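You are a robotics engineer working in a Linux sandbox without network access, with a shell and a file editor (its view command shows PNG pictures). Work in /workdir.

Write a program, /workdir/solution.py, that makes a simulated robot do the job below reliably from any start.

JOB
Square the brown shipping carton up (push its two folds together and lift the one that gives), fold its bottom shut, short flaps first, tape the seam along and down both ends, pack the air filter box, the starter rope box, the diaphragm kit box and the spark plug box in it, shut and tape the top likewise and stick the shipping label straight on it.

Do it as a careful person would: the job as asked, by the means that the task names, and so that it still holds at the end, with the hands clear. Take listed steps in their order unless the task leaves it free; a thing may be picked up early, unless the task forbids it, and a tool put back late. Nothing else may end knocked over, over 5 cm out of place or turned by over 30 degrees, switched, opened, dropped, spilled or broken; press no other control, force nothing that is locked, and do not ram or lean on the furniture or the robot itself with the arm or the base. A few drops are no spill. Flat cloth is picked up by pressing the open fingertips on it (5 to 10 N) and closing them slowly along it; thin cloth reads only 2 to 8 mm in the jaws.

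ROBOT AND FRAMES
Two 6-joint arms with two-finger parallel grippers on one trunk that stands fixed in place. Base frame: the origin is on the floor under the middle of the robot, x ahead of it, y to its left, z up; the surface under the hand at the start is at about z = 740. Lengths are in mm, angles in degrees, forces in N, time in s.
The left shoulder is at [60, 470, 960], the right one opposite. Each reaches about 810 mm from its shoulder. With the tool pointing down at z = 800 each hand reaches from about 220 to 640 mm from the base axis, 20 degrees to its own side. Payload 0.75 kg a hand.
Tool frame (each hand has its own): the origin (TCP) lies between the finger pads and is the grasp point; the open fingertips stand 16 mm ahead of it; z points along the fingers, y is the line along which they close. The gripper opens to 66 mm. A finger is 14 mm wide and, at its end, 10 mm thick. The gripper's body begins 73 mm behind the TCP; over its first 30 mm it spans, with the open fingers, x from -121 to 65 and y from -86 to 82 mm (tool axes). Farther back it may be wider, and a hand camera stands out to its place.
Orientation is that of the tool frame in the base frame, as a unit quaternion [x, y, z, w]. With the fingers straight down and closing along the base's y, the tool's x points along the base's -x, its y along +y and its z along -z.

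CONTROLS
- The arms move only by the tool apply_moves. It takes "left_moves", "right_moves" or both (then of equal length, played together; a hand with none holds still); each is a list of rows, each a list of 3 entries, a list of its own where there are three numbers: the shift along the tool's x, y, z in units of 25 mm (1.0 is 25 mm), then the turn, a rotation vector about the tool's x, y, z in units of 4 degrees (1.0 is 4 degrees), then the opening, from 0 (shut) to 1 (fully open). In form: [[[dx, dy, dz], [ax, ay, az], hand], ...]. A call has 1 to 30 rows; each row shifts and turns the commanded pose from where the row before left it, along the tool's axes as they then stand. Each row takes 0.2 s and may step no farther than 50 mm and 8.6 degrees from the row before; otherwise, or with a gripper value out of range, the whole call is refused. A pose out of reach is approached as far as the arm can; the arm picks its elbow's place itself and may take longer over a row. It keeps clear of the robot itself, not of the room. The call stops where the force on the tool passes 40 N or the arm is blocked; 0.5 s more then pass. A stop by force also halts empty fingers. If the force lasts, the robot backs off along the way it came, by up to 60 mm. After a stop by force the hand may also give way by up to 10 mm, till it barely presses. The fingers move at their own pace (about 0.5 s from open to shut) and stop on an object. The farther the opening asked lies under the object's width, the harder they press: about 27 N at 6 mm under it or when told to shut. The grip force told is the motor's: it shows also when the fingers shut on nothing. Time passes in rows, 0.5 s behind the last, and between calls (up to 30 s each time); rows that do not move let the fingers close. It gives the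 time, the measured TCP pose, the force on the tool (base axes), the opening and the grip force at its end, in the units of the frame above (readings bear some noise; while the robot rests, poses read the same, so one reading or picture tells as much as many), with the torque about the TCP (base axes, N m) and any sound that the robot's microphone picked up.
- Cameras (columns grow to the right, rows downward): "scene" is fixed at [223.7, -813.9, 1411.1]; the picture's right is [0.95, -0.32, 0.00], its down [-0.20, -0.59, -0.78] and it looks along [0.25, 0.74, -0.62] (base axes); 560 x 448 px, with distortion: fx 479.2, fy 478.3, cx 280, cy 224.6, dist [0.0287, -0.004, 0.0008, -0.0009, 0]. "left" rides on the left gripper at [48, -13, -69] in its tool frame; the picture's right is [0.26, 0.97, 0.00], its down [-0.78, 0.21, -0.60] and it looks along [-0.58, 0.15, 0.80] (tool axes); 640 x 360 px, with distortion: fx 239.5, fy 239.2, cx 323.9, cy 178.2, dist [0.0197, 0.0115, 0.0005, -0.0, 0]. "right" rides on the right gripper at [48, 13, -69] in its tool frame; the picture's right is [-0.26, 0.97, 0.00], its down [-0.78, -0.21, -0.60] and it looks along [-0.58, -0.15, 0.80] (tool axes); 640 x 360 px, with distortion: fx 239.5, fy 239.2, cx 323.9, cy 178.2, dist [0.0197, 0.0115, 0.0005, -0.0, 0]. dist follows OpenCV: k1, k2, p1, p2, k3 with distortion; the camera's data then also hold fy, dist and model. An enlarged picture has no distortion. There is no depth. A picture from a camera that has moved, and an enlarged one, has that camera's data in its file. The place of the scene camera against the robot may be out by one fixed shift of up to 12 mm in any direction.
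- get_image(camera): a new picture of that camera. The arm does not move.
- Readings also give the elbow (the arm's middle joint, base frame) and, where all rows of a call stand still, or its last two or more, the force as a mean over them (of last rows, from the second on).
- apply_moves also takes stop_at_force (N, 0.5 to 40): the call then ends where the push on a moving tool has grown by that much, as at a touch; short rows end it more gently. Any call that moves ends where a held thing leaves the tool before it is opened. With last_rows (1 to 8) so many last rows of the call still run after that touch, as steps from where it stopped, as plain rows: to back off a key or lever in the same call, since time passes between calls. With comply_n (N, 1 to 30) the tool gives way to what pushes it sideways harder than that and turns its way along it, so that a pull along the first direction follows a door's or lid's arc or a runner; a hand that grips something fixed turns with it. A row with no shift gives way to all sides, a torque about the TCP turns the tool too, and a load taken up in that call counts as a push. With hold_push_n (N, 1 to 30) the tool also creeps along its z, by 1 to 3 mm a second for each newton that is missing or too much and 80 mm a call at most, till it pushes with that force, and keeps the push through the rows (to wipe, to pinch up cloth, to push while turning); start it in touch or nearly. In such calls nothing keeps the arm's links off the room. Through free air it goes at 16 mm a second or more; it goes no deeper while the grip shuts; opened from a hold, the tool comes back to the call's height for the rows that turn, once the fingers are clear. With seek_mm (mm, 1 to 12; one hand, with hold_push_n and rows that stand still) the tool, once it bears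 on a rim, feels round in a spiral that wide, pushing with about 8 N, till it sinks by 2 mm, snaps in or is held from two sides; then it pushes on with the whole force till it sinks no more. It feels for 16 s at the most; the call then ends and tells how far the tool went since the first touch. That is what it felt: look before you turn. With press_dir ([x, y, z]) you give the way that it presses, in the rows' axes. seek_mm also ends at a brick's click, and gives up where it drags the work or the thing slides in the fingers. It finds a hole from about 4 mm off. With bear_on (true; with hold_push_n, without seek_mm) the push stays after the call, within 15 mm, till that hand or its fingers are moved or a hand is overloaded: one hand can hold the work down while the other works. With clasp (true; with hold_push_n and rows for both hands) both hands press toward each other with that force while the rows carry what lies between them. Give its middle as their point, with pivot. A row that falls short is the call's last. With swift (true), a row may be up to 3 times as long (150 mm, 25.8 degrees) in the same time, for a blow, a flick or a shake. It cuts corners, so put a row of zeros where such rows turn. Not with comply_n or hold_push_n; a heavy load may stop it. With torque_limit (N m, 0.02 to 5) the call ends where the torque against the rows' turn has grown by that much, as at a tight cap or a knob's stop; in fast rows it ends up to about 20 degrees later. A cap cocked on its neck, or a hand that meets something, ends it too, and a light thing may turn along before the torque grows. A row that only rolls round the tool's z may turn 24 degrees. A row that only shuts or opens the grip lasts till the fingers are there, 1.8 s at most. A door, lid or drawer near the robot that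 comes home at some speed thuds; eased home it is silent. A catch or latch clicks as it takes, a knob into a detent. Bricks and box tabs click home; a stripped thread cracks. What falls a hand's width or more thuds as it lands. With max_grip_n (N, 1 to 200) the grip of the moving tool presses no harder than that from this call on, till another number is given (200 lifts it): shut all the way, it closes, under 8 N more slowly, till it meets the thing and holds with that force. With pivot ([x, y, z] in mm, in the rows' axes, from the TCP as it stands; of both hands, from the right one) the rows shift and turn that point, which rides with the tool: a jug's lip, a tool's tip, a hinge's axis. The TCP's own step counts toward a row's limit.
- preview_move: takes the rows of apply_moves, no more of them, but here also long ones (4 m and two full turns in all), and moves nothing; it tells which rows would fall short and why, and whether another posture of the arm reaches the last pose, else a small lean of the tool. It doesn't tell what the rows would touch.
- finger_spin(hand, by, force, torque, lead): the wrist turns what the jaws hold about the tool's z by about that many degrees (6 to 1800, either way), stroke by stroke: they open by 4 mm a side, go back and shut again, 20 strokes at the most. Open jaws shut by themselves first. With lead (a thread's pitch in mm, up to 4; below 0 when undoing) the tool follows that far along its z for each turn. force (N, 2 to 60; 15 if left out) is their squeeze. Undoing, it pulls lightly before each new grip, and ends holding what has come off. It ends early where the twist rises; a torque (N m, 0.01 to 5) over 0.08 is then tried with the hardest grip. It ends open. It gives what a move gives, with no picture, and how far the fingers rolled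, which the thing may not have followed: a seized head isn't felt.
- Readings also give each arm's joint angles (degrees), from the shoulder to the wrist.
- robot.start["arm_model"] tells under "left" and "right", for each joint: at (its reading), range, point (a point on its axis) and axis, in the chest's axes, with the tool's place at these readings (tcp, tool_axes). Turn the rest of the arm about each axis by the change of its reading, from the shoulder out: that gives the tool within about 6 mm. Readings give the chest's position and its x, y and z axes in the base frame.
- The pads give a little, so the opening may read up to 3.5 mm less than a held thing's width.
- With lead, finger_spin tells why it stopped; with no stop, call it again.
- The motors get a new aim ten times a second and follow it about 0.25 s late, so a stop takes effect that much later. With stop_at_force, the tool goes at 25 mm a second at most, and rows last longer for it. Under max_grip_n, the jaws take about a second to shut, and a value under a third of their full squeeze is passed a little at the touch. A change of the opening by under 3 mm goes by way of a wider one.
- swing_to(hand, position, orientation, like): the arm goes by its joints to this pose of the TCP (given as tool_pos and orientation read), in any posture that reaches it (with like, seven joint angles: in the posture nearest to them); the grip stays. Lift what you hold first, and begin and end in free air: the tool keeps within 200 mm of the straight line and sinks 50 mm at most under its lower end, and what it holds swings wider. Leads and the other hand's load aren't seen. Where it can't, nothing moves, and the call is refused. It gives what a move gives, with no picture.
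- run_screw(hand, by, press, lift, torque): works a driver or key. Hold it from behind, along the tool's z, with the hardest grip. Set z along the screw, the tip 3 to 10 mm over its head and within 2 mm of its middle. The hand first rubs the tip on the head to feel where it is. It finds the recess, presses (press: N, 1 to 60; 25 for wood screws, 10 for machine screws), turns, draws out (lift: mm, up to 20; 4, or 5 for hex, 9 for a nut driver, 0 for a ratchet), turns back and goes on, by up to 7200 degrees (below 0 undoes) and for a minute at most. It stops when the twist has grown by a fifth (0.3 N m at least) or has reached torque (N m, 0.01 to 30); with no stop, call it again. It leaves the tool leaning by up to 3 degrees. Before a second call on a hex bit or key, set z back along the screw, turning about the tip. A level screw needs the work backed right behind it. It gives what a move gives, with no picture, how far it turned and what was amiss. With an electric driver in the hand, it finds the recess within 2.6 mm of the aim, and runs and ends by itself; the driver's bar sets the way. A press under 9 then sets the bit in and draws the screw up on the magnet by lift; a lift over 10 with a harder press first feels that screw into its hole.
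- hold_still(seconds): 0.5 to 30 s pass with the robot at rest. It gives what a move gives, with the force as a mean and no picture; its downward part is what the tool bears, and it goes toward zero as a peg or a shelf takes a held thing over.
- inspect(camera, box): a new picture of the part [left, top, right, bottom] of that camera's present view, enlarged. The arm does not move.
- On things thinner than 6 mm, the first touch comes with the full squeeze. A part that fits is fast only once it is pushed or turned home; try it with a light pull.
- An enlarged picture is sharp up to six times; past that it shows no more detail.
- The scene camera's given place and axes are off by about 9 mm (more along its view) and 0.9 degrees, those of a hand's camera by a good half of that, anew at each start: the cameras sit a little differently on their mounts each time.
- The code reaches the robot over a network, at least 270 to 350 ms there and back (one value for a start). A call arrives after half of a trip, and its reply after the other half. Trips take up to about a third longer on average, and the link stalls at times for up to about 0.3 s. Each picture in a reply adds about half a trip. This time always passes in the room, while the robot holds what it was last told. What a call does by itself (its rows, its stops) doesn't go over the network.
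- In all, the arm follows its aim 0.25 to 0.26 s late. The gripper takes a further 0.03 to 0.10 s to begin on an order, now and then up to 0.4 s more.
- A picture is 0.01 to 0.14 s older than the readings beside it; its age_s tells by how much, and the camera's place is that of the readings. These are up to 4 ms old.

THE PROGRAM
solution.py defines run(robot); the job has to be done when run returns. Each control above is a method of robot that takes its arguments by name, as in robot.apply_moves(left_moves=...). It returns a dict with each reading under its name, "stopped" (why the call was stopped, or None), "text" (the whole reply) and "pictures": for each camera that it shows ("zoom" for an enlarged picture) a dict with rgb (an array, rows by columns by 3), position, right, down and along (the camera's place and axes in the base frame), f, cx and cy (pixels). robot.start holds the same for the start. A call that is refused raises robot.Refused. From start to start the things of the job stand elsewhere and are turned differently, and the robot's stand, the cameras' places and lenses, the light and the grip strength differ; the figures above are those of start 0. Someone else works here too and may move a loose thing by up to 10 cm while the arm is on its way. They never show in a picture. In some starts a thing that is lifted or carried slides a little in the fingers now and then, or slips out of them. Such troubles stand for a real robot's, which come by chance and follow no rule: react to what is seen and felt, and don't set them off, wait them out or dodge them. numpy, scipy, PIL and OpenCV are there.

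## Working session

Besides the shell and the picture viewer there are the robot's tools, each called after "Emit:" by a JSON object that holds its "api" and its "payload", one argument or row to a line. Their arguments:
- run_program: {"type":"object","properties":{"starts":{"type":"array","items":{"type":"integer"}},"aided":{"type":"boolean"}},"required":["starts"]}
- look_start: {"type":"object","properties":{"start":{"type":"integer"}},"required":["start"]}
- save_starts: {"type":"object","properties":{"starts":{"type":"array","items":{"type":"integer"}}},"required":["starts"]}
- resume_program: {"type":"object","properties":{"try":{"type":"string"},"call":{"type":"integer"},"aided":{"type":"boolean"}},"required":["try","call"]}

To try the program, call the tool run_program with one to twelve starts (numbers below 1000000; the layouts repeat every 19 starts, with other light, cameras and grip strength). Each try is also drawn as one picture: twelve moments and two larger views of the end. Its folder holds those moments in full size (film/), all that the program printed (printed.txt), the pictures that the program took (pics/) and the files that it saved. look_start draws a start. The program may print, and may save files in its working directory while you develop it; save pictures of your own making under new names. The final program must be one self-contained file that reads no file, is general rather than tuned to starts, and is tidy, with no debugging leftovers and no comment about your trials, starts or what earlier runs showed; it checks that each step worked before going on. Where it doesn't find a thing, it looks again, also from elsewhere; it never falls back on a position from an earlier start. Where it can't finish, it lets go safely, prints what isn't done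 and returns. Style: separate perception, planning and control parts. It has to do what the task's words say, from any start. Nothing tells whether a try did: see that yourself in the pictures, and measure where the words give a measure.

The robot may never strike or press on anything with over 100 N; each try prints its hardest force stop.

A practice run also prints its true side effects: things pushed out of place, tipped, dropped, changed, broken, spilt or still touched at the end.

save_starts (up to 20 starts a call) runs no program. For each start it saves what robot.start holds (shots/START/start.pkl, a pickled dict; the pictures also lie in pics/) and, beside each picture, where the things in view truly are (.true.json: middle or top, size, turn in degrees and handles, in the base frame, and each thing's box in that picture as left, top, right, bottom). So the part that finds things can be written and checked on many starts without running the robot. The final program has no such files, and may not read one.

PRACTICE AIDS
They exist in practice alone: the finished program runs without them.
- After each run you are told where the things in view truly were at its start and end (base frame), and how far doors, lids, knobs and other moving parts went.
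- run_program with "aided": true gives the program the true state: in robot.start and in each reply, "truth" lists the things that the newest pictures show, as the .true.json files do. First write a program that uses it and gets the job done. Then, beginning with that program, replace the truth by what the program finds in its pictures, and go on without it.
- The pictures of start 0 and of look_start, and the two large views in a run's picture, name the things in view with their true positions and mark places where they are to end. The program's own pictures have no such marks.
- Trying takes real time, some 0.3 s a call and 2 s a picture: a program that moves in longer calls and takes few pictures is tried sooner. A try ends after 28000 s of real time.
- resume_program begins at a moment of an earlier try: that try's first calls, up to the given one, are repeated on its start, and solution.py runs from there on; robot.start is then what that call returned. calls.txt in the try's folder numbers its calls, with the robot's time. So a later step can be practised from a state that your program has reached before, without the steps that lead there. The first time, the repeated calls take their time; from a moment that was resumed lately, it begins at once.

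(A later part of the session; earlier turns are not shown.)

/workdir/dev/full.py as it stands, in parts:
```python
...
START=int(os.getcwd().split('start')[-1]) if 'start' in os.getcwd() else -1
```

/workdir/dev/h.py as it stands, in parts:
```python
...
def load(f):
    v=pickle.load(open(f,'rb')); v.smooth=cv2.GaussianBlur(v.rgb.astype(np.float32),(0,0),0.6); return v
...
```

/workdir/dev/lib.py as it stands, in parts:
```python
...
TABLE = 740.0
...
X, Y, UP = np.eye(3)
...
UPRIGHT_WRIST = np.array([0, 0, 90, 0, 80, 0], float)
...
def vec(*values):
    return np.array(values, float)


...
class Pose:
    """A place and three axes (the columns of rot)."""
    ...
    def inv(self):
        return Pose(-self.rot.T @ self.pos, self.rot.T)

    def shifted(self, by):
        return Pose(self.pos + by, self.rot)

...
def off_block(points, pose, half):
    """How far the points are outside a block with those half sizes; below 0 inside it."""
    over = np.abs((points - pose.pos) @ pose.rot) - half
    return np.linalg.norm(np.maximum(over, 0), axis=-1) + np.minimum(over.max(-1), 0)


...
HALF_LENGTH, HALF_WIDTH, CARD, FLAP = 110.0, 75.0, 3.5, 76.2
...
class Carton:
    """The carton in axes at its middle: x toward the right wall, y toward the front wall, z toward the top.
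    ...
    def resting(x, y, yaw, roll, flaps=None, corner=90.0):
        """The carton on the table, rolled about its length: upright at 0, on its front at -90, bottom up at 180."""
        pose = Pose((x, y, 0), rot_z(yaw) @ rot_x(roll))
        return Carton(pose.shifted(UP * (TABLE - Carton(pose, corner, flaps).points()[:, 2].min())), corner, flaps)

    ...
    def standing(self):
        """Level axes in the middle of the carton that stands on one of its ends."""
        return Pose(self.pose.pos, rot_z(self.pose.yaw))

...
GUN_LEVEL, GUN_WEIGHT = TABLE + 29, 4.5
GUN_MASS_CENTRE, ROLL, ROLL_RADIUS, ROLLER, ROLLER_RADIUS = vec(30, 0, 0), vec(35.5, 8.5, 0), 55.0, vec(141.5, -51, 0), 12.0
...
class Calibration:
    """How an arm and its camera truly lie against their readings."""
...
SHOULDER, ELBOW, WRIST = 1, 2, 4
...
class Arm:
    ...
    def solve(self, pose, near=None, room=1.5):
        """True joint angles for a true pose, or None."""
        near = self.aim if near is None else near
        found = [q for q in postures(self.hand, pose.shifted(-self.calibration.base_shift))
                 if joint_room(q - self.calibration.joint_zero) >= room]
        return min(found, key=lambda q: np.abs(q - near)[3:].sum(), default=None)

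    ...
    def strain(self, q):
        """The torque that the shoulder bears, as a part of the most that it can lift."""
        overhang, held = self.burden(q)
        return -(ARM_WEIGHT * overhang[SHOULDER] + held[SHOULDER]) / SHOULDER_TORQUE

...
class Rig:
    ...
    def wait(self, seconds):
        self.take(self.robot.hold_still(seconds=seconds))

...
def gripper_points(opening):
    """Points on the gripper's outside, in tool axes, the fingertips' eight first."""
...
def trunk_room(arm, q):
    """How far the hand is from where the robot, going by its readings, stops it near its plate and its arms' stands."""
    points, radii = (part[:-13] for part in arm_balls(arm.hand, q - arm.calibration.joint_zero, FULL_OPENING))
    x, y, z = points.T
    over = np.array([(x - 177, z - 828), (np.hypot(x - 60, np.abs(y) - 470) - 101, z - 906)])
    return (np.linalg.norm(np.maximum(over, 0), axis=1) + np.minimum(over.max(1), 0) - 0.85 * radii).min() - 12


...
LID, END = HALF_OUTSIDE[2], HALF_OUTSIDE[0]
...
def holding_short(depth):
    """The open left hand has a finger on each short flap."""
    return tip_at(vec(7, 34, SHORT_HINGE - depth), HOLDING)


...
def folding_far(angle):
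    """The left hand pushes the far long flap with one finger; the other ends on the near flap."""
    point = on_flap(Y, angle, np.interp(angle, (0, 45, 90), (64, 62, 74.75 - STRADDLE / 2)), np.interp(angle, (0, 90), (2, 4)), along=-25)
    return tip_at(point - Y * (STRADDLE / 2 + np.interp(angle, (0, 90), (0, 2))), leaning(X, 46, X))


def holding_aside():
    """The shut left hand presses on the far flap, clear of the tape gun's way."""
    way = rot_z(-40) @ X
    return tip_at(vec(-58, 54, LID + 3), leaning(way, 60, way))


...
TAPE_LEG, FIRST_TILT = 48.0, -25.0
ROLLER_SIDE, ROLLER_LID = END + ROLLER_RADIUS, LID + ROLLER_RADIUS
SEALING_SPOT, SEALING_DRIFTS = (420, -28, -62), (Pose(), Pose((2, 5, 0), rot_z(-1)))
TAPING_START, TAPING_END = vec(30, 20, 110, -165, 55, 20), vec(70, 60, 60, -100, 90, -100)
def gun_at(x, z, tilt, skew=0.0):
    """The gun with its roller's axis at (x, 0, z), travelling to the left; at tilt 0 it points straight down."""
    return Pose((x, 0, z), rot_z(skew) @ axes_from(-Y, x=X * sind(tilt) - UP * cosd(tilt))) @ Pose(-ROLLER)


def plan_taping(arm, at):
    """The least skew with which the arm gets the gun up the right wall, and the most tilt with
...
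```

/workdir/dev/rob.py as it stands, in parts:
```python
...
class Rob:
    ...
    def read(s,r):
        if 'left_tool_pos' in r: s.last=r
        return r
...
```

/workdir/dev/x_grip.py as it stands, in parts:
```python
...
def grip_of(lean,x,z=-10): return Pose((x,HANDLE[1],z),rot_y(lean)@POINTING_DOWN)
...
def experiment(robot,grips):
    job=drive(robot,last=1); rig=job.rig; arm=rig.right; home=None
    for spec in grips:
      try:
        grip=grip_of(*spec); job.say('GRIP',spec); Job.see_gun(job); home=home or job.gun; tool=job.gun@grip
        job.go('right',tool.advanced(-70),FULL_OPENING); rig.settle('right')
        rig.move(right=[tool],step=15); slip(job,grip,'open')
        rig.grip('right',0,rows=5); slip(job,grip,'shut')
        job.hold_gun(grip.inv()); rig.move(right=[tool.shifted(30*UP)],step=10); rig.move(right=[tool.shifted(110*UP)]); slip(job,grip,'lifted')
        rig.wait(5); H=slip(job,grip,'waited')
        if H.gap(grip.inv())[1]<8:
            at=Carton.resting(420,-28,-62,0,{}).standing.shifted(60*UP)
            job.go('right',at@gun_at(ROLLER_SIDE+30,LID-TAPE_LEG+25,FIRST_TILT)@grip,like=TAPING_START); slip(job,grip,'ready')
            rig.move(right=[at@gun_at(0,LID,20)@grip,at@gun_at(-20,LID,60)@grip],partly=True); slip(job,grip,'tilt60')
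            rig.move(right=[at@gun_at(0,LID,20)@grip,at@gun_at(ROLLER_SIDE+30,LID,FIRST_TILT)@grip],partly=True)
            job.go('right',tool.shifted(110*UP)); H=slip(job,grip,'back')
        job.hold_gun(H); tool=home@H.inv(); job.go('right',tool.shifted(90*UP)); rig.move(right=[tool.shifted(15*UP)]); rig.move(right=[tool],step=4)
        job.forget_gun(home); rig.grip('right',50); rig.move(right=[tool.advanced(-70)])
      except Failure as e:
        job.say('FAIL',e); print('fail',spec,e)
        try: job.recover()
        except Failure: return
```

Emit:
{"api": "run_program", "payload": {
  "starts": [76,57],
  "aided": true
}}

```text
start 76: the program crashed; ended at 203 s after 100 calls; force stops 0; side effects: parcel gun is still touched; picture: runs/073_start76/film.png
truly, at the start (base frame, mm): brown shipping carton middle [392.0, -119.0, 742.0], turned -68.0 degrees; air filter box middle [629.0, -78.0, 757.0], turned -34.0 degrees; brown shipping carton inside top [350.0, -136.0, 818.0], turned -68.0 degrees; starter rope box middle [482.0, 85.0, 755.0], turned -110.0 degrees; diaphragm kit box middle [554.0, 179.0, 751.0], turned -163.0 degrees; spark plug box middle [322.0, 76.0, 753.0], turned 12.0 degrees; shipping label middle [681.0, -361.0, 815.0], turned -113.0 degrees; brown shipping carton back bottom flap middle [366.0, -291.0, 751.0], turned to 0.0 degrees (shut 90.0, open 0.0); brown shipping carton back wall middle [448.0, -258.0, 751.0], turned to 178.0 degrees (shut 90.0, open 0.0); brown shipping carton front bottom flap middle [309.0, -152.0, 742.0], turned to 0.0 degrees (shut 90.0, open 0.0); brown shipping carton right bottom flap middle [382.0, -322.0, 744.0], turned to -0.0 degrees (shut 90.0, open 0.0);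 brown shipping carton left bottom flap middle [300.0, -118.0, 748.0], turned to 0.0 degrees (shut 90.0, open 0.0); brown shipping carton right wall middle [461.0, -291.0, 744.0], turned to 2.0 degrees (shut 90.0, open 0.0); brown shipping carton left wall middle [378.0, -87.0, 748.0], turned to 2.0 degrees (shut 90.0, open 0.0); brown shipping carton back top flap middle [530.0, -225.0, 751.0], turned to 0.0 degrees (shut 90.0, open 0.0); brown shipping carton front top flap middle [474.0, -86.0, 742.0], turned to 0.0 degrees (shut 90.0, open 0.0)
truly, at the end (base frame, mm): brown shipping carton middle [392.0, -119.0, 742.0], turned -68.0 degrees; air filter box middle [629.0, -78.0, 757.0], turned -34.0 degrees; brown shipping carton inside top [350.0, -136.0, 818.0], turned -68.0 degrees; starter rope box middle [482.0, 85.0, 755.0], turned -110.0 degrees; diaphragm kit box middle [554.0, 179.0, 751.0], turned -163.0 degrees; spark plug box middle [322.0, 76.0, 753.0], turned 12.0 degrees; shipping label middle [681.0, -361.0, 815.0], turned -113.0 degrees; red tape gun middle [573.0, -354.0, 963.0], turned 99.0 degrees; label feeder middle [705.0, -371.0, 777.0], turned -113.0 degrees; brown shipping carton right top flap middle [540.0, -259.0, 744.0], turned to -0.0 degrees (shut 90.0, open 0.0); brown shipping carton right wall middle [461.0, -291.0, 744.0], turned to 2.0 degrees (shut 90.0, open 0.0); brown shipping carton back top flap middle [530.0, -225.0, 751.0], turned to 0.0 degrees (shut 90.0, open 0.0); brown shipping carton back wall middle [448.0, -258.0, 751.0], turned to 178.0 degrees (shut 90.0, open 0.0); brown shipping carton right bottom flap middle [382.0, -322.0, 744.0], turned to -0.0 degrees (shut 90.0, open 0.0); brown shipping carton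 back bottom flap middle [366.0, -291.0, 751.0], turned to 0.0 degrees (shut 90.0, open 0.0); brown shipping carton front top flap middle [474.0, -86.0, 742.0], turned to 0.0 degrees (shut 90.0, open 0.0)
truly, parts that move: brown shipping carton back bottom flap turns from 90 (shut) to 0 (open) degrees: 0 at the start, 0 to 0 on the way, 0 at the end; brown shipping carton back wall turns from 90 (shut) to 0 (open) degrees: 178 at the start, 178 to 178 on the way, 178 at the end; brown shipping carton front bottom flap turns from 90 (shut) to 0 (open) degrees: 0 at the start, 0 to 0 on the way, 0 at the end; brown shipping carton right bottom flap turns from 90 (shut) to 0 (open) degrees: -0 at the start, -0 to -0 on the way, -0 at the end; brown shipping carton left bottom flap turns from 90 (shut) to 0 (open) degrees: 0 at the start, 0 to 0 on the way, 0 at the end; brown shipping carton right wall turns from 90 (shut) to 0 (open) degrees: 2 at the start, 2 to 2 on the way, 2 at the end; brown shipping carton left wall turns from 90 (shut) to 0 (open) degrees: 2 at the start, 2 to 2 on the way, 2 at the end; brown shipping carton back top flap turns from 90 (shut) to 0 (open) degrees: 0 at the start, 0 to 0 on the way, 0 at the end
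: the arm can't take that pose from this posture; short by 6.0 mm and 2.0 degrees)
Traceback (most recent call last):
  File "/workdir/dev/x_grip.py", line 24, in experiment
    job.go('right',at@gun_at(ROLLER_SIDE+30,LID-TAPE_LEG+25,FIRST_TILT)@grip,like=TAPING_START); slip(job,grip,'ready')
    ~~~~~~^^^^^^^^^^^^^^^^^^^^^^^^^^^^^^^^^^^^^^^^^^^^^^^^^^^^^^^^^^^^^^^^^^^^^^^^^^^^^^^^^^^^^
  File "/workdir/dev/lib.py", line 1976, in go
    self.rig.travel(hand, track, opening)
    ~~~~~~~~~~~~~~~^^^^^^^^^^^^^^^^^^^^^^
  File "/workdir/dev/lib.py", line 1206, in travel
    self.swing(hand, q)
    ~~~~~~~~~~^^^^^^^^^
  File "/workdir/dev/lib.py", line 1195, in swing
    self.play({hand: [q]})
    ~~~~~~~~~^^^^^^^^^^^^^
  File "/workdir/dev/lib.py", line 1141, in play
    raise Stopped(stopped)
lib.Stopped: right hand out of reach, approached as far as the arm can: row 3 (row 3: the arm can't take that pose from this posture; short by 6.0 mm and 2.0 degrees)

During handling of the above exception, another exception occurred:

Traceback (most recent call last):
  File "solution.py", line 3, in run
    def run(robot): experiment(robot,{76:[(12,-62),(12,-54),(12,-46),(12,-38),(0,-46),(0,-38)],57:[(22,-62),(22,-54),(22,-46),(30,-62,-4),(12,-54,-13),(22,-38)]}[START])
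                    ~~~~~~~~~~^^^^^^^^^^^^^^^^^^^^^^^^^^^^^^^^^^^^^^^^^^^^^^^^^^^^^^^^^^^^^^^^^^^^^^^^^^^^^^^^^^^^^^^^^^^^^^^^^^^^^^^^^^^^^^^^^^^^^^^^^^^^^^^^^^^^^^^^^^^
  File "/workdir/dev/x_grip.py", line 32, in experiment
    try: job.recover()
         ~~~~~~~~~~~^^
  File "/workdir/dev/full.py", line 27, in f
    try: r=getattr(Job,name)(s,*a,**k)
           ~~~~~~~~~~~~~~~~~^^^^^^^^^^
  File "/workdir/dev/lib.py", line 2781, in recover
    self.return_gun()
    ~~~~~~~~~~~~~~~^^
  File "/workdir/dev/lib.py", line 2556, in return_gun
    self.put_gun_down(self.gun_home)
    ~~~~~~~~~~~~~~~~~^^^^^^^^^^^^^^^
  File "/workdir/dev/full.py", line 27, in f
    try: r=getattr(Job,name)(s,*a,**k)
           ~~~~~~~~~~~~~~~~~^^^^^^^^^^
  File "/workdir/dev/lib.py", line 2541, in put_gun_down
    self.go("right", (place @ self.gun_in_hand.inv()).shifted(90 * UP), like=like)
                      ~~~~~~^~~~~~~~~~~~~~~~~~~~~~~~
TypeError: unsupported operand type(s) for @: 'NoneType' and 'Pose'

start 57: the program ran to its end; ended at 375 s after 181 calls; force stops 0; side effects: none; picture: runs/073_start57/film.png
truly, at the start (base frame, mm): brown shipping carton middle [392.0, -119.0, 742.0], turned -68.0 degrees; air filter box middle [629.0, -78.0, 757.0], turned -34.0 degrees; brown shipping carton inside top [350.0, -136.0, 818.0], turned -68.0 degrees; starter rope box middle [482.0, 85.0, 755.0], turned -110.0 degrees; diaphragm kit box middle [554.0, 179.0, 751.0], turned -163.0 degrees; spark plug box middle [322.0, 76.0, 753.0], turned 12.0 degrees; shipping label middle [681.0, -361.0, 815.0], turned -113.0 degrees; brown shipping carton back wall middle [448.0, -258.0, 751.0], turned to 178.0 degrees (shut 90.0, open 0.0); brown shipping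 carton back bottom flap middle [365.0, -292.0, 751.0], turned to 0.0 degrees (shut 90.0, open 0.0); brown shipping carton left wall middle [378.0, -87.0, 748.0], turned to 2.0 degrees (shut 90.0, open 0.0); brown shipping carton left top flap middle [457.0, -55.0, 748.0], turned to 0.0 degrees (shut 90.0, open 0.0); brown shipping carton back top flap middle [530.0, -225.0, 751.0], turned to 0.0 degrees (shut 90.0, open 0.0); brown shipping carton left bottom flap middle [300.0, -119.0, 748.0], turned to 0.0 degrees (shut 90.0, open 0.0); brown shipping carton front top flap middle [474.0, -86.0, 742.0], turned to 0.0 degrees (shut 90.0, open 0.0); red tape gun middle [493.0, -553.0, 769.0], turned -6.0 degrees; brown shipping carton front bottom flap middle [309.0, -153.0, 742.0], turned to 0.0 degrees (shut 90.0, open 0.0)
truly, at the end (base frame, mm): brown shipping carton middle [392.0, -119.0, 742.0], turned -68.0 degrees; air filter box middle [629.0, -78.0, 757.0], turned -34.0 degrees; brown shipping carton inside top [350.0, -136.0, 818.0], turned -68.0 degrees; starter rope box middle [482.0, 85.0, 755.0], turned -110.0 degrees; diaphragm kit box middle [554.0, 179.0, 751.0], turned -163.0 degrees; spark plug box middle [322.0, 76.0, 753.0], turned 12.0 degrees; shipping label middle [681.0, -361.0, 815.0], turned -113.0 degrees; red tape gun middle [500.0, -553.0, 769.0], turned -4.0 degrees; brown shipping carton right wall middle [461.0, -291.0, 744.0], turned to 2.0 degrees (shut 90.0, open 0.0); label feeder middle [705.0, -371.0, 777.0], turned -113.0 degrees; brown shipping carton back bottom flap middle [365.0, -292.0, 751.0], turned to 0.0 degrees (shut 90.0, open 0.0); brown shipping carton back wall middle [448.0, -258.0, 751.0], turned to 178.0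 degrees (shut 90.0, open 0.0)
truly, parts that move: brown shipping carton back wall turns from 90 (shut) to 0 (open) degrees: 178 at the start, 178 to 178 on the way, 178 at the end; brown shipping carton back bottom flap turns from 90 (shut) to 0 (open) degrees: 0 at the start, 0 to 0 on the way, 0 at the end; brown shipping carton left wall turns from 90 (shut) to 0 (open) degrees: 2 at the start, 2 to 2 on the way, 2 at the end; brown shipping carton left top flap turns from 90 (shut) to 0 (open) degrees: 0 at the start, 0 to 0 on the way, 0 at the end; brown shipping carton back top flap turns from 90 (shut) to 0 (open) degrees: 0 at the start, 0 to 0 on the way, 0 at the end; brown shipping carton left bottom flap turns from 90 (shut) to 0 (open) degrees: 0 at the start, 0 to 0 on the way, 0 at the end; brown shipping carton front top flap turns from 90 (shut) to 0 (open) degrees: 0 at the start, 0 to 0 on the way, 0 at the end; brown shipping carton front bottom flap turns from 90 (shut) to 0 (open) degrees: 0 at the start, 0 to 0 on the way, 0 at the end
steps done to 1
```

```bash
cd /workdir/runs; for d in 073_*; do echo $d; grep -v "==\|CK\|survey\|calibr" $d/notes.txt | cut -c1-150; done
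```

```text
073_start57
[53 t142 c25] GRIP (22, -62)
[60 t151 c26]    open pitch-0 yaw-1 hd[ 1. -1. -0.] w66.1 off[-1.  1.  0.] 
[62 t153 c26]    shut pitch0 yaw-0 hd[ 1. -1.  2.] w21.5 off[-1.  1. -2.] 
[65 t157 c26]    lifted pitch13 yaw-1 hd[1. 0. 8.] w21.5 off[ 0.  0. -2.] 
[67 t163 c26]    waited pitch32 yaw1 hd[ 6. -0. 17.] w21.5 off[1. 0. 1.] 
[72 t172 c26] GRIP (22, -54)
[79 t180 c27]    open pitch0 yaw-1 hd[ 0. -1. -1.] w65.8 off[-0.  1.  1.] 
[81 t183 c27]    shut pitch0 yaw-1 hd[-0.  0. -0.] w22.3 off[1. 1. 0.] 
[84 t186 c27]    lifted pitch3 yaw-1 hd[-1.  0.  2.] w22.3 off[ 2.  0. -0.] 
[86 t193 c27]    waited pitch11 yaw-1 hd[-1. -0.  7.] w22.3 off[3. 0. 2.] 
[91 t201 c27] GRIP (22, -46)
[98 t210 c27]    open pitch2 yaw-3 hd[-12.   1. -15.] w65.5 off[11. -1. 17.] 
[100 t212 c27]    shut pitch3 yaw-3 hd[-12.  -9. -15.] w43.5 off[12.  2. 17.] 
[103 t216 c27]    lifted pitch3 yaw-0 hd[-10.  -1. -16.] w21.7 off[2. 1. 0.] 
[105 t222 c27]    waited pitch4 yaw-1 hd[-10.  -0. -16.] w21.7 off[3. 1. 2.] 
[107 t229 c28]    ready pitch4 yaw-0 hd[-16.   1. -20.] w21.7 off[-2.  2. 11.] 
[109 t236 c28]    tilt60 pitch4 yaw-1 hd[-13.   2. -19.] w21.7 off[-4.  1. 10.] 
[112 t249 c28]    back pitch4 yaw-1 hd[-10.   1. -16.] w21.7 off[5. 1. 9.] 
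[117 t257 c28] GRIP (30, -62, -4)
[124 t266 c29]    open pitch0 yaw-1 hd[-3. -1. -2.] w65.7 off[2. 0. 2.] 
[126 t269 c29]    shut pitch0 yaw-1 hd[-3. -1. -2.] w22.0 off[ 2. -0.  2.] 
[129 t273 c29]    lifted pitch8 yaw-1 hd[-4. -1.  2.] w22.0 off[ 0. -2. -1.] 
[131 t280 c29]    waited pitch19 yaw-1 hd[-3. -0.  8.] w21.9 off[ 1. -2.  2.] 
[136 t288 c29] GRIP (12, -54, -13)
[143 t297 c30]    open pitch0 yaw-1 hd[-2. -1. -1.] w65.9 off[2. 1. 1.] 
[145 t300 c30]    shut pitch0 yaw-1 hd[-1. -0. -0.] w21.9 off[0. 1. 0.] 
[148 t303 c30]    lifted pitch9 yaw-1 hd[-1. -0.  6.] w21.9 off[ 1. -1. -1.] 
[150 t310 c30]    waited pitch19 yaw-1 hd[ 0.  0. 12.] w21.9 off[ 2. -1.  2.] 
[155 t318 c30] GRIP (22, -38)
[162 t326 c30]    open pitch2 yaw-2 hd[ -8.   2. -16.] w66.2 off[ 7. -2. 18.] 
[164 t329 c30]    shut pitch2 yaw-3 hd[ -8.  -7. -16.] w41.1 off[ 8. -1. 18.] 
[167 t333 c30]    lifted pitch3 yaw-0 hd[ -7.  -1. -17.] w21.9 off[-1.  0.  1.] 
[169 t340 c30]    waited pitch3 yaw-1 hd[ -7.  -0. -17.] w21.9 off[-0. -1.  3.] 
[171 t347 c31]    ready pitch3 yaw-0 hd[-13.   0. -20.] w21.9 off[-2.  2.  8.] 
[173 t353 c31]    tilt60 pitch3 yaw-1 hd[ -9.   2. -20.] w21.9 off[-5. -1.  9.] 
[176 t367 c31]    back pitch3 yaw-0 hd[ -7.  -1. -15.] w21.9 off[4. 1. 8.] 
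073_start76
[53 t142 c26] GRIP (12, -62)
[60 t150 c27]    open pitch0 yaw-1 hd[-0. -1. -2.] w66.3 off[-0.  1.  2.] 
[62 t152 c27]    shut pitch0 yaw-1 hd[ 1. -1. -0.] w22.0 off[-1.  1.  0.] 
[65 t156 c27]    lifted pitch10 yaw0 hd[ 1. -1.  5.] w21.7 off[-0. -0.  2.] 
[67 t162 c27]    waited pitch22 yaw1 hd[ 3. -1. 10.] w21.9 off[ 1. -0.  4.] 
[72 t171 c27] GRIP (12, -54)
[80 t180 c28]    open pitch0 yaw-1 hd[-3. -1. -0.] w65.8 off[3. 1. 0.] 
[82 t182 c28]    shut pitch0 yaw-1 hd[-4. -1. -0.] w21.7 off[4. 1. 0.] 
[85 t186 c28]    lifted pitch6 yaw-0 hd[-3. -0.  4.] w21.4 off[-0.  0. -0.] 
[87 t192 c28]    waited pitch7 yaw-0 hd[-3. -1.  5.] w21.7 off[ 1. -0.  2.] 
[98 t202 c28] FAIL right hand out of reach, approached as far as the arm can: row 3 (row 3: the arm can't take that pose from this posture; short by 6
[100 t203 c29] gun_has_slid  True
```

```bash
cd /workdir/runs; grep -n "^#8[6-9] \|^#9[0-9] " -A0 073_start76/log.txt | cut -c1-330; grep -c REFUSED 0[67]*/log.txt | grep -v ":0"; grep -h REFUSED 0[67]*/log.txt | cut -d' ' -f2-14 | sort | uniq -c
```

```text
86:#86 hold_still {'seconds': 5} rows=[] t=191.9 L[341.7, 471.6, 1045.5] F[0.9, 0.9, 0.1] w65.9 R[442.5, -566.7, 872.8] F[1.5, 1.1, -7.1] w21.7 stop=None q[-4, -16, 110, 6, 84, -3, -14, 22, 97, -1, 71, -10] g0.0,21.0
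87:#87 get_image {'camera': 'right'}
88:#88 apply_moves {} rows=[15] t=196.4 L[341.7, 471.6, 1045.5] F[-0.4, 0.2, 0.7] w65.9 R[585.7, -432.5, 938.9] F[7.5, 0.6, -5.6] w21.7 stop=None q[-4, -16, 110, 6, 84, -3, 4, 14, 107, 1, 15, -80] g0.0,20.8
89:#89 swing_to REFUSED it found no way there; nothing moved {'hand': 'right', 'position': [598.0335100258014, -341.3224071853895, 1054.3281233678988], 'like': [13.472938302894626, 10.309933484719888, 0.0, 112.67562522371159, -0.793518344306642, -15.481388776029192, -117.40131399958368], 'orientation': [0.7099302604747857, -0.32
90:#90 swing_to REFUSED it found no way there; nothing moved {'hand': 'right', 'position': [607.3358185678438, -339.105017225773, 1079.028556731348], 'like': [13.472938302894626, 10.309933484719888, 0.0, 109.67562522371159, -0.793518344306642, -15.481388776029192, -117.40131399958368], 'orientation': [0.6942154830360117, -0.3163
91:#91 swing_to REFUSED it found no way there; nothing moved {'hand': 'right', 'position': [595.4325136116646, -332.29597235705904, 1053.5593342504233], 'like': [15.472938302894626, 10.309933484719888, 0.0, 112.67562522371159, 8.206481655693358, -15.481388776029192, -126.40131399958368], 'orientation': [0.7106669878845575, -0.32
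92:#92 swing_to REFUSED it found no way there; nothing moved {'hand': 'right', 'position': [596.5344856193401, -351.6286491658388, 1072.796374781143], 'like': [11.472938302894626, 8.309933484719888, 0.0, 112.67562522371159, -9.793518344306642, -15.481388776029192, -108.40131399958368], 'orientation': [0.7000565042417451, -0.3207
93:#93 swing_to REFUSED it found no way there; nothing moved {'hand': 'right', 'position': [598.0335100258014, -341.3224071853895, 1054.3281233678988], 'like': [13.472938302894626, 10.309933484719888, 0.0, 112.67562522371159, -0.793518344306642, -15.481388776029192, -117.40131399958368], 'orientation': [0.7099302604747857, -0.32
94:#94 swing_to REFUSED it found no way there; nothing moved {'hand': 'right', 'position': [615.3445593215587, -337.1967002020234, 1104.1525492878077], 'like': [13.472938302894626, 10.309933484719888, 0.0, 106.67562522371159, -0.793518344306642, -15.481388776029192, -117.40131399958368], 'orientation': [0.6780612549508203, -0.30
95:#95 swing_to REFUSED it found no way there; nothing moved {'hand': 'right', 'position': [591.9299765177661, -322.83465996916476, 1051.4584543332428], 'like': [17.472938302894626, 10.309933484719888, 0.0, 112.67562522371159, 17.20648165569336, -15.481388776029192, -135.4013139995837], 'orientation': [0.7148641029860798, -0.323
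96:#96 swing_to REFUSED it found no way there; nothing moved {'hand': 'right', 'position': [593.7608231071899, -362.11752961005317, 1089.6824659848912], 'like': [9.472938302894626, 6.309933484719888, 0.0, 112.67562522371159, -18.79351834430664, -15.481388776029192, -99.40131399958368], 'orientation': [0.6924336647194457, -0.3184
97:#97 apply_moves {} rows=[7] t=200.6 L[341.7, 471.6, 1045.5] F[-0.3, -0.5, -0.2] w65.9 R[592.2, -399.4, 976.2] F[7.0, 1.9, -5.3] w21.7 stop=None q[-4, -16, 110, 6, 84, -3, 9, 11, 111, -67, 4, -26] g0.1,20.6
--
99:#98 apply_moves {} rows=[1] t=201.6 L[343.3, 470.6, 1045.0] F[-3.3, 0.0, -2.1] w65.9 R[592.2, -399.7, 977.0] F[6.3, 1.1, -6.4] w21.7 stop=None q[-4, -15, 110, 6, 84, -3, 9, 11, 111, -71, 4, -22] g0.1,21.2
100:#99 apply_moves {} rows=[2] t=202.8 L[343.5, 470.6, 1045.2] F[-3.2, -0.5, -3.4] w65.9 R[592.0, -399.6, 977.1] F[6.9, 1.1, -5.7] w21.7 stop=None q[-4, -15, 109, 6, 84, -3, 9, 11, 111, -71, 4, -22] g0.2,20.9
065_start36/log.txt:1
073_start76/log.txt:8
      1 swing_to REFUSED it found no way there; nothing moved {'hand': 'right', 'position': [467.9155338459336,
      1 swing_to REFUSED it found no way there; nothing moved {'hand': 'right', 'position': [591.9299765177661,
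      1 swing_to REFUSED it found no way there; nothing moved {'hand': 'right', 'position': [593.7608231071899,
      1 swing_to REFUSED it found no way there; nothing moved {'hand': 'right', 'position': [595.4325136116646,
      1 swing_to REFUSED it found no way there; nothing moved {'hand': 'right', 'position': [596.5344856193401,
      2 swing_to REFUSED it found no way there; nothing moved {'hand': 'right', 'position': [598.0335100258014,
      1 swing_to REFUSED it found no way there; nothing moved {'hand': 'right', 'position': [607.3358185678438,
      1 swing_to REFUSED it found no way there; nothing moved {'hand': 'right', 'position': [615.3445593215587,
```

```bash
cd /workdir; cat > dev/t_g.py <<'E'
from h import *
import lib,pickle
from x_grip import grip_of
d=pickle.load(open('../runs/072_start45/ck_s4.pkl','rb')); arms=d['rig'].arms; arm=arms['right']
for a in arms.values(): a.calibration=Calibration(a.hand)
spots=list(itertools.product(range(388,437,16),range(-60,13,18),(-56,-60,-64,-68)))
okl=[s for s in spots if all(q is not None and q[ELBOW]>29 for q in [arms['left'].solve(Carton.resting(*s,0,{}).standing@p,UPRIGHT_WRIST) for p in (holding_short(18),folding_far(90),holding_aside())])]
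at=Carton.resting(*SEALING_SPOT,0,{}).standing; low=LID-TAPE_LEG
for spec in ((12,-62,-10),(0,-33,8),(12,-35,8),(22,-38,8),(30,-40,9),(38,-43,10)):
    G=lib.GUN_GRIP=grip_of(*spec); arm.weight=(G.inv()@GUN_MASS_CENTRE,GUN_WEIGHT)
    r=[plan_taping(arm,Carton.resting(*s,0,{}).standing) for s in okl]
    print(spec,sum(v is not None for v in r),sum(v==(0,52) for v in r),plan_taping(arm,at))
    for (x,z,t),like in (((ROLLER_SIDE+18,low,FIRST_TILT),TAPING_START),((0,ROLLER_LID,8),vec(50,30,90,-140,70,-30)),((-ROLLER_SIDE,low+8,52),TAPING_END)):
        P=at@gun_at(x,z,t)@G; q=arm.solve(P,like)
        pts=at.inv()@P@gripper_points(22)
        print('    ',q is not None and (q.round(),round(arm.strain(q),2),round(trunk_room(arm,q))),'gap to carton',round(min(off_block(pts,Pose(),vec(END,HALF_WIDTH,LID)))),'table',round((P@gripper_points(22))[:,2].min()-TABLE))
E
cd dev; python3 t_g.py
```

```text
(12, -62, -10) 44 2 (-5, 52)
     (array([  24.,   17.,  122.,    2.,  -60., -156.]), np.float64(0.74), 199) gap to carton 68 table 158
     (array([  60.,   15.,  103., -140.,   49.,  -44.]), np.float64(0.8), 208) gap to carton 75 table 248
     (array([  81.,   54.,   52., -115.,   49., -114.]), np.float64(1.09), 106) gap to carton 52 table 183
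(0, -33, 8) 42 0 (-8, 52)
     (array([  23.,   12.,  127.,   -6.,  -49., -151.]), np.float64(0.7), 190) gap to carton 72 table 156
     (array([  62.,   11.,  106., -124.,   42.,  -56.]), np.float64(0.76), 181) gap to carton 74 table 246
     (array([  84.,   52.,   54., -101.,   57., -123.]), np.float64(1.07), 87) gap to carton 53 table 182
(12, -35, 8) 55 18 (-4, 52)
     (array([  26.,   18.,  127.,    4.,  -66., -157.]), np.float64(0.72), 178) gap to carton 57 table 133
     (array([  61.,   14.,  109., -142.,   54.,  -40.]), np.float64(0.77), 179) gap to carton 51 table 221
     (array([  81.,   49.,   65., -121.,   53., -105.]), np.float64(1.05), 88) gap to carton 29 table 166
(22, -38, 8) 57 35 (-1, 52)
     (array([  28.,   24.,  125., -170.,   79.,   21.]), np.float64(0.74), 169) gap to carton 51 table 120
     (array([  59.,   19.,  109., -151.,   65.,  -33.]), np.float64(0.79), 181) gap to carton 35 table 206
     (array([  79.,   48.,   71., -138.,   53.,  -91.]), np.float64(1.05), 86) gap to carton 23 table 157
(30, -40, 9) 57 49 (0, 52)
     (array([  30.,   29.,  122., -166.,   89.,   21.]), np.float64(0.76), 162) gap to carton 43 table 112
     (array([  58.,   23.,  108., -157.,   75.,  -29.]), np.float64(0.81), 165) gap to carton 18 table 197
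     (array([  77.,   49.,   73., -151.,   55.,  -81.]), np.float64(1.05), 83) gap to carton 7 table 152
(38, -43, 10) 57 54 (0, 52)
     (array([  31.,   34.,  118., -162.,   97.,   20.]), np.float64(0.78), 161) gap to carton 41 table 108
     (array([  57.,   27.,  106., -162.,   83.,  -27.]), np.float64(0.83), 154) gap to carton 14 table 193
     (array([  74.,   50.,   74., -164.,   57.,  -73.]), np.float64(1.05), 73) gap to carton 4 table 149
```

```bash
cd /workdir; python3 - <<'E'
s=open('dev/x_grip.py').read()
s=s.replace(".standing.shifted(60*UP)",".standing; lib.GUN_GRIP=grip").replace("home=home or job.gun;","job.gun_home=home=home or job.gun;")
s=s.replace("gun_at(ROLLER_SIDE+30,LID-TAPE_LEG+25,FIRST_TILT)@grip,like","gun_at(ROLLER_SIDE+30,LID-TAPE_LEG+25,FIRST_TILT,-5)@grip,like").replace("at@gun_at(-20,LID,60)","at@gun_at(-20,LID,70)").replace("tilt60","tilt70")
s=s.replace("rig.wait(5)","rig.wait(8)")
open('dev/x_grip.py','w').write(s)
E
cat > solution.py <<'E'
import sys; sys.path.insert(0,'/workdir/dev')
from x_grip import *
def run(robot): experiment(robot,{76:[(22,-38,8),(22,-42,8),(22,-35,8),(22,-38,4),(22,-38,12)],57:[(15,-36,8),(15,-40,8),(15,-33,8),(15,-36,4),(30,-42,9)]}[START])
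E
```

```text
(no output)
```

Emit:
{"api": "run_program", "payload": {
  "starts": [76,57],
  "aided": true
}}

```text
start 76: the program ran to its end; ended at 610 s after 241 calls; force stops 0; side effects: none; picture: runs/074_start76/film.png
truly, at the start (base frame, mm): brown shipping carton middle [392.0, -119.0, 742.0], turned -68.0 degrees; air filter box middle [629.0, -78.0, 757.0], turned -34.0 degrees; brown shipping carton inside top [350.0, -136.0, 818.0], turned -68.0 degrees; starter rope box middle [482.0, 85.0, 755.0], turned -110.0 degrees; diaphragm kit box middle [554.0, 179.0, 751.0], turned -163.0 degrees; spark plug box middle [322.0, 76.0, 753.0], turned 12.0 degrees; shipping label middle [681.0, -361.0, 815.0], turned -113.0 degrees; brown shipping carton back bottom flap middle [366.0, -291.0, 751.0], turned to 0.0 degrees (shut 90.0, open 0.0); brown shipping carton back wall middle [448.0, -258.0, 751.0], turned to 178.0 degrees (shut 90.0, open 0.0); brown shipping carton front bottom flap middle [309.0, -152.0, 742.0], turned to 0.0 degrees (shut 90.0, open 0.0); brown shipping carton right bottom flap middle [382.0, -322.0, 744.0], turned to -0.0 degrees (shut 90.0, open 0.0); brown shipping carton left bottom flap middle [300.0, -118.0, 748.0], turned to 0.0 degrees (shut 90.0, open 0.0); brown shipping carton right wall middle [461.0, -291.0, 744.0], turned to 2.0 degrees (shut 90.0, open 0.0); brown shipping carton left wall middle [378.0, -87.0, 748.0], turned to 2.0 degrees (shut 90.0, open 0.0); brown shipping carton back top flap middle [530.0, -225.0, 751.0], turned to 0.0 degrees (shut 90.0, open 0.0); brown shipping carton front top flap middle [474.0, -86.0, 742.0], turned to 0.0 degrees (shut 90.0, open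 0.0)
truly, at the end (base frame, mm): brown shipping carton middle [392.0, -119.0, 742.0], turned -68.0 degrees; air filter box middle [629.0, -78.0, 757.0], turned -34.0 degrees; brown shipping carton inside top [350.0, -136.0, 818.0], turned -68.0 degrees; starter rope box middle [482.0, 85.0, 755.0], turned -110.0 degrees; diaphragm kit box middle [554.0, 179.0, 751.0], turned -163.0 degrees; shipping label middle [681.0, -361.0, 815.0], turned -113.0 degrees; red tape gun middle [559.0, -769.0, 769.0], turned 5.0 degrees; label feeder middle [705.0, -371.0, 777.0], turned -113.0 degrees; brown shipping carton right bottom flap middle [382.0, -322.0, 744.0], turned to -0.0 degrees (shut 90.0, open 0.0); brown shipping carton right wall middle [461.0, -291.0, 744.0], turned to 2.0 degrees (shut 90.0, open 0.0); brown shipping carton right top flap middle [540.0, -259.0, 744.0], turned to -0.0 degrees (shut 90.0, open 0.0); brown shipping carton back bottom flap middle [366.0, -291.0, 751.0], turned to 0.0 degrees (shut 90.0, open 0.0); brown shipping carton back wall middle [448.0, -258.0, 751.0], turned to 178.0 degrees (shut 90.0, open 0.0)
truly, parts that move: brown shipping carton back bottom flap turns from 90 (shut) to 0 (open) degrees: 0 at the start, 0 to 0 on the way, 0 at the end; brown shipping carton back wall turns from 90 (shut) to 0 (open) degrees: 178 at the start, 178 to 178 on the way, 178 at the end; brown shipping carton front bottom flap turns from 90 (shut) to 0 (open) degrees: 0 at the start, 0 to 0 on the way, 0 at the end; brown shipping carton right bottom flap turns from 90 (shut) to 0 (open) degrees: -0 at the start, -0 to -0 on the way, -0 at the end; brown shipping carton left bottom flap turns from 90 (shut) to 0 (open) degrees: 0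 at the start, 0 to 0 on the way, 0 at the end; brown shipping carton right wall turns from 90 (shut) to 0 (open) degrees: 2 at the start, 2 to 2 on the way, 2 at the end; brown shipping carton left wall turns from 90 (shut) to 0 (open) degrees: 2 at the start, 2 to 2 on the way, 2 at the end; brown shipping carton back top flap turns from 90 (shut) to 0 (open) degrees: 0 at the start, 0 to 0 on the way, 0 at the end
steps done to 1
fail (22, -38, 12) stopped in row 19 (right hand): the held thing left the tool; the commanded pose is now the measured one

start 57: the program ran to its end; ended at 419 s after 180 calls; force stops 0; side effects: none; picture: runs/074_start57/film.png
truly, at the start (base frame, mm): brown shipping carton middle [392.0, -119.0, 742.0], turned -68.0 degrees; air filter box middle [629.0, -78.0, 757.0], turned -34.0 degrees; brown shipping carton inside top [350.0, -136.0, 818.0], turned -68.0 degrees; starter rope box middle [482.0, 85.0, 755.0], turned -110.0 degrees; diaphragm kit box middle [554.0, 179.0, 751.0], turned -163.0 degrees; spark plug box middle [322.0, 76.0, 753.0], turned 12.0 degrees; shipping label middle [681.0, -361.0, 815.0], turned -113.0 degrees; brown shipping carton back wall middle [448.0, -258.0, 751.0], turned to 178.0 degrees (shut 90.0, open 0.0); brown shipping carton back bottom flap middle [365.0, -292.0, 751.0], turned to 0.0 degrees (shut 90.0, open 0.0); brown shipping carton left wall middle [378.0, -87.0, 748.0], turned to 2.0 degrees (shut 90.0, open 0.0); brown shipping carton left top flap middle [457.0, -55.0, 748.0], turned to 0.0 degrees (shut 90.0, open 0.0); brown shipping carton back top flap middle [530.0, -225.0, 751.0], turned to 0.0 degrees (shut 90.0, open 0.0); brown shipping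 carton left bottom flap middle [300.0, -119.0, 748.0], turned to 0.0 degrees (shut 90.0, open 0.0); brown shipping carton front top flap middle [474.0, -86.0, 742.0], turned to 0.0 degrees (shut 90.0, open 0.0); red tape gun middle [493.0, -553.0, 769.0], turned -6.0 degrees; brown shipping carton front bottom flap middle [309.0, -153.0, 742.0], turned to 0.0 degrees (shut 90.0, open 0.0)
truly, at the end (base frame, mm): brown shipping carton middle [392.0, -119.0, 742.0], turned -68.0 degrees; air filter box middle [629.0, -78.0, 757.0], turned -34.0 degrees; brown shipping carton inside top [350.0, -136.0, 818.0], turned -68.0 degrees; starter rope box middle [482.0, 85.0, 755.0], turned -110.0 degrees; diaphragm kit box middle [554.0, 179.0, 751.0], turned -163.0 degrees; spark plug box middle [322.0, 76.0, 753.0], turned 12.0 degrees; shipping label middle [681.0, -361.0, 815.0], turned -113.0 degrees; red tape gun middle [499.0, -558.0, 769.0], turned -5.0 degrees; brown shipping carton right wall middle [461.0, -291.0, 744.0], turned to 2.0 degrees (shut 90.0, open 0.0); brown shipping carton back bottom flap middle [365.0, -292.0, 751.0], turned to 0.0 degrees (shut 90.0, open 0.0); brown shipping carton back wall middle [448.0, -258.0, 751.0], turned to 178.0 degrees (shut 90.0, open 0.0); label feeder middle [705.0, -371.0, 777.0], turned -113.0 degrees; brown shipping carton right top flap middle [540.0, -259.0, 744.0], turned to -0.0 degrees (shut 90.0, open 0.0); brown shipping carton back top flap middle [530.0, -225.0, 751.0], turned to 0.0 degrees (shut 90.0, open 0.0)
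truly, parts that move: brown shipping carton back wall turns from 90 (shut) to 0 (open) degrees: 178 at the start, 178 to 178 on the way, 178 at the end; brown shipping carton back bottom flap turns from 90 (shut) to 0 (open) degrees: 0 at the start, 0 to 0 on the way, 0 at the end; brown shipping carton left wall turns from 90 (shut) to 0 (open) degrees: 2 at the start, 2 to 2 on the way, 2 at the end; brown shipping carton left top flap turns from 90 (shut) to 0 (open) degrees: 0 at the start, 0 to 0 on the way, 0 at the end; brown shipping carton back top flap turns from 90 (shut) to 0 (open) degrees: 0 at the start, 0 to 0 on the way, 0 at the end; brown shipping carton left bottom flap turns from 90 (shut) to 0 (open) degrees: 0 at the start, 0 to 0 on the way, 0 at the end; brown shipping carton front top flap turns from 90 (shut) to 0 (open) degrees: 0 at the start, 0 to 0 on the way, 0 at the end; brown shipping carton front bottom flap turns from 90 (shut) to 0 (open) degrees: 0 at the start, 0 to 0 on the way, 0 at the end
steps done to 1
```

```bash
cd /workdir/runs; for d in 074_*; do echo $d; grep -v "==\|CK\|survey\|calibr" $d/notes.txt | sed 's/ t[0-9]* c[0-9]*//' | cut -c1-150; done
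```

```text
074_start57
[53] GRIP (15, -36, 8)
[61]    open pitch-0 yaw-1 hd[ 1. -0. -1.] w66.1 off[-1.  1.  1.] 
[63]    shut pitch0 yaw-1 hd[ 0. -0. -0.] w21.9 off[-1.  1.  0.] 
[66]    lifted pitch0 yaw-1 hd[0. 0. 1.] w21.9 off[-1. -1.  0.] 
[68]    waited pitch0 yaw-1 hd[ 0. -0. -0.] w21.9 off[-0. -1.  4.] 
[70]    ready pitch1 yaw-1 hd[-5.  1. -4.] w21.9 off[1. 1. 9.] 
[72]    tilt70 pitch1 yaw-2 hd[-2.  2. -3.] w21.9 off[-3.  3. 11.] 
[75]    back pitch0 yaw-1 hd[ 4.  0. -0.] w21.9 off[ 1. -0.  7.] 
[80] GRIP (15, -40, 8)
[87]    open pitch0 yaw-2 hd[-1. -1. -0.] w65.8 off[1. 2. 0.] 
[89]    shut pitch0 yaw-2 hd[-0.  0.  1.] w21.7 off[ 0.  1. -1.] 
[92]    lifted pitch1 yaw-1 hd[-1. -0.  2.] w21.7 off[-0.  0.  0.] 
[94]    waited pitch0 yaw-1 hd[-0. -1.  1.] w21.7 off[ 1. -0.  4.] 
[96]    ready pitch1 yaw-1 hd[-6.  1. -2.] w21.7 off[-0.  2.  8.] 
[98]    tilt70 pitch1 yaw-1 hd[-2.  1. -1.] w21.7 off[-3.  2. 11.] 
[101]    back pitch1 yaw-1 hd[-0. -1.  1.] w21.7 off[2. 0. 7.] 
[106] GRIP (15, -33, 8)
[113]    open pitch0 yaw-2 hd[-1. -0. -1.] w65.6 off[1. 1. 1.] 
[115]    shut pitch-0 yaw-1 hd[-0. -0.  0.] w21.5 off[-0.  1. -0.] 
[118]    lifted pitch1 yaw-1 hd[-0.  0.  1.] w21.5 off[-1.  0. -0.] 
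[120]    waited pitch-0 yaw-1 hd[-0. -0.  0.] w21.5 off[ 0. -0.  3.] 
[122]    ready pitch0 yaw-1 hd[-6.  0. -3.] w21.5 off[-2.  1.  9.] 
[124]    tilt70 pitch0 yaw-1 hd[ 4.  1. -4.] w21.5 off[-2.  1. 12.] 
[127]    back pitch-1 yaw-1 hd[ 7.  0. -0.] w21.5 off[ 2. -0.  7.] 
[132] GRIP (15, -36, 4)
[140]    open pitch1 yaw-2 hd[-3. -0. -2.] w65.9 off[3. 1. 3.] 
[142]    shut pitch1 yaw-4 hd[-2.  2. -2.] w22.3 off[ 2. -2.  3.] 
[145]    lifted pitch2 yaw-1 hd[-1. -1. -0.] w21.8 off[ 1.  1. -0.] 
[147]    waited pitch3 yaw-1 hd[-2. -1. -0.] w21.8 off[ 2. -0.  3.] 
[149]    ready pitch2 yaw-1 hd[-7.  0. -6.] w21.8 off[-0.  1. 11.] 
[151]    tilt70 pitch3 yaw-1 hd[-4.  1. -4.] w21.8 off[-2.  2. 10.] 
[155]    back pitch0 yaw-1 hd[ 3.  0. -2.] w21.8 off[2. 0. 7.] 
[160] GRIP (30, -42, 9)
[168]    open pitch1 yaw-2 hd[-3.  3. -4.] w66.1 off[ 3. -2.  4.] 
[170]    shut pitch1 yaw-3 hd[-2.  1. -4.] w22.2 off[ 2. -3.  4.] 
[173]    lifted pitch32 yaw0 hd[ 1. -0. 23.] w21.8 off[ 1. -0.  0.] 
[175]    waited pitch33 yaw0 hd[ 1.  0. 22.] w21.8 off[ 2. -0.  4.] 
074_start76
[53] GRIP (22, -38, 8)
[61]    open pitch0 yaw-2 hd[ 2. -3.  1.] w66.3 off[-2.  3. -1.] 
[63]    shut pitch-0 yaw-1 hd[ 5. -1.  2.] w21.8 off[-3.  1. -3.] 
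[66]    lifted pitch0 yaw-1 hd[ 5. -1.  4.] w21.8 off[-2.  1.  1.] 
[68]    waited pitch0 yaw-0 hd[ 5. -1.  3.] w21.8 off[-0.  0.  4.] 
[70]    ready pitch3 yaw0 hd[1. 0. 1.] w21.8 off[1. 2. 9.] 
[72]    tilt70 pitch4 yaw-0 hd[6. 1. 1.] w21.8 off[-2.  2. 12.] 
[75]    back pitch3 yaw-0 hd[ 8. -1.  4.] w21.8 off[1. 1. 5.] 
[80] GRIP (22, -42, 8)
[88]    open pitch0 yaw-2 hd[ 1. -1.  0.] w65.8 off[-2.  1.  0.] 
[90]    shut pitch-0 yaw-1 hd[ 2. -1.  1.] w21.8 off[-2. -1. -1.] 
[93]    lifted pitch0 yaw-1 hd[ 2. -1.  2.] w21.8 off[-0.  1.  0.] 
[95]    waited pitch0 yaw-0 hd[ 2. -1.  1.] w21.8 off[1. 0. 3.] 
[97]    ready pitch0 yaw0 hd[-5.  0. -3.] w21.8 off[ 0. -0.  8.] 
[99]    tilt70 pitch1 yaw-0 hd[-1.  1. -2.] w21.8 off[ 0.  1. 14.] 
[102]    back pitch1 yaw-1 hd[ 8. -0.  1.] w21.7 off[ 2. -1.  4.] 
[107] GRIP (22, -35, 8)
[113]    open pitch0 yaw-2 hd[ 0. -1. -3.] w65.6 off[0. 2. 3.] 
[115]    shut pitch0 yaw-1 hd[ 0. -1. -1.] w21.8 off[0. 1. 1.] 
[118]    lifted pitch0 yaw-0 hd[-1. -1. -1.] w21.8 off[ 0.  1. -1.] 
[120]    waited pitch1 yaw-0 hd[-0. -1. -1.] w21.8 off[2. 0. 3.] 
[122]    ready pitch1 yaw-0 hd[-7.  2. -5.] w21.8 off[-2.  1.  8.] 
[124]    tilt70 pitch1 yaw-1 hd[-2.  2. -5.] w21.8 off[-1.  1. 12.] 
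[127]    back pitch1 yaw-1 hd[-1. -0. -1.] w21.8 off[ 1. -1.  4.] 
[132] GRIP (22, -38, 4)
[140]    open pitch1 yaw-2 hd[-5.  0. -4.] w66.1 off[ 4. -0.  5.] 
[142]    shut pitch1 yaw-3 hd[-4.  1. -4.] w22.4 off[ 3. -3.  5.] 
[145]    lifted pitch3 yaw0 hd[-4. -2. -3.] w21.9 off[ 0. -1.  0.] 
[147]    waited pitch3 yaw-1 hd[-4. -1. -3.] w21.9 off[ 2. -1.  3.] 
[149]    ready pitch3 yaw-0 hd[-10.   1.  -7.] w21.9 off[-1.  0.  7.] 
[151]    tilt70 pitch3 yaw-1 hd[-5.  2. -6.] w21.9 off[-2.  0. 15.] 
[154]    back pitch2 yaw-0 hd[-3. -1. -3.] w21.9 off[ 3. -1.  3.] 
[159] GRIP (22, -38, 12)
[165]    open pitch0 yaw-2 hd[-3. -0. -1.] w66.2 off[3. 0. 2.] 
[167]    shut pitch0 yaw-1 hd[-2. -0. -0.] w21.8 off[2. 0. 1.] 
[170]    lifted pitch3 yaw-1 hd[-3. -1.  1.] w21.8 off[ 1. -1.  1.] 
[172]    waited pitch6 yaw-0 hd[-3. -1.  5.] w21.8 off[ 1. -1.  4.] 
[174]    ready pitch19 yaw0 hd[-8.  0. 13.] w21.8 off[-0. -1.  9.] 
[176]    tilt70 pitch20 yaw-0 hd[-3.  1. 13.] w21.8 off[-0. -1. 13.] 
[179] FAIL stopped in row 19 (right hand): the held thing left the tool; the commanded pose is now the measured one
[189] fallen gun [ 503.7 -643.2  790. ] handle [ 427.2 -688.3  774.2] hub [-0.5  0.9  0. ] true ([508.0, -644.0, 789.0], [[427.0, -692.0, 772.0]], 90)
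[199] fallen gun [ 503.4 -643.4  790. ] handle [ 427.  -688.5  774.2] hub [-0.5  0.9  0. ] true ([508.0, -644.0, 789.0], [[427.0, -692.0, 772.0]], 90)
[209] fallen gun [ 503.6 -643.3  790. ] handle [ 427.2 -688.3  774.2] hub [-0.5  0.9  0. ] true ([508.0, -644.0, 789.0], [[427.0, -692.0, 772.0]], 90)
[219] fallen gun [ 503.5 -643.2  790. ] handle [ 427.1 -688.3  774.2] hub [-0.5  0.9  0. ] true ([508.0, -644.0, 789.0], [[427.0, -692.0, 772.0]], 90)
[229] fallen gun [ 506.1 -645.9  790. ] handle [ 428.8 -689.4  774.2] hub [-0.5  0.9  0. ] true ([510.0, -646.0, 789.0], [[429.0, -693.0, 772.0]], 90)
[239] fallen gun [ 511.5 -653.1  790. ] handle [ 431.7 -691.9  774.2] hub [-0.4  0.9  0. ] true ([516.0, -654.0, 789.0], [[432.0, -695.0, 772.0]], 90)
[241] FAIL in recover the tape gun does not come back to its place
```

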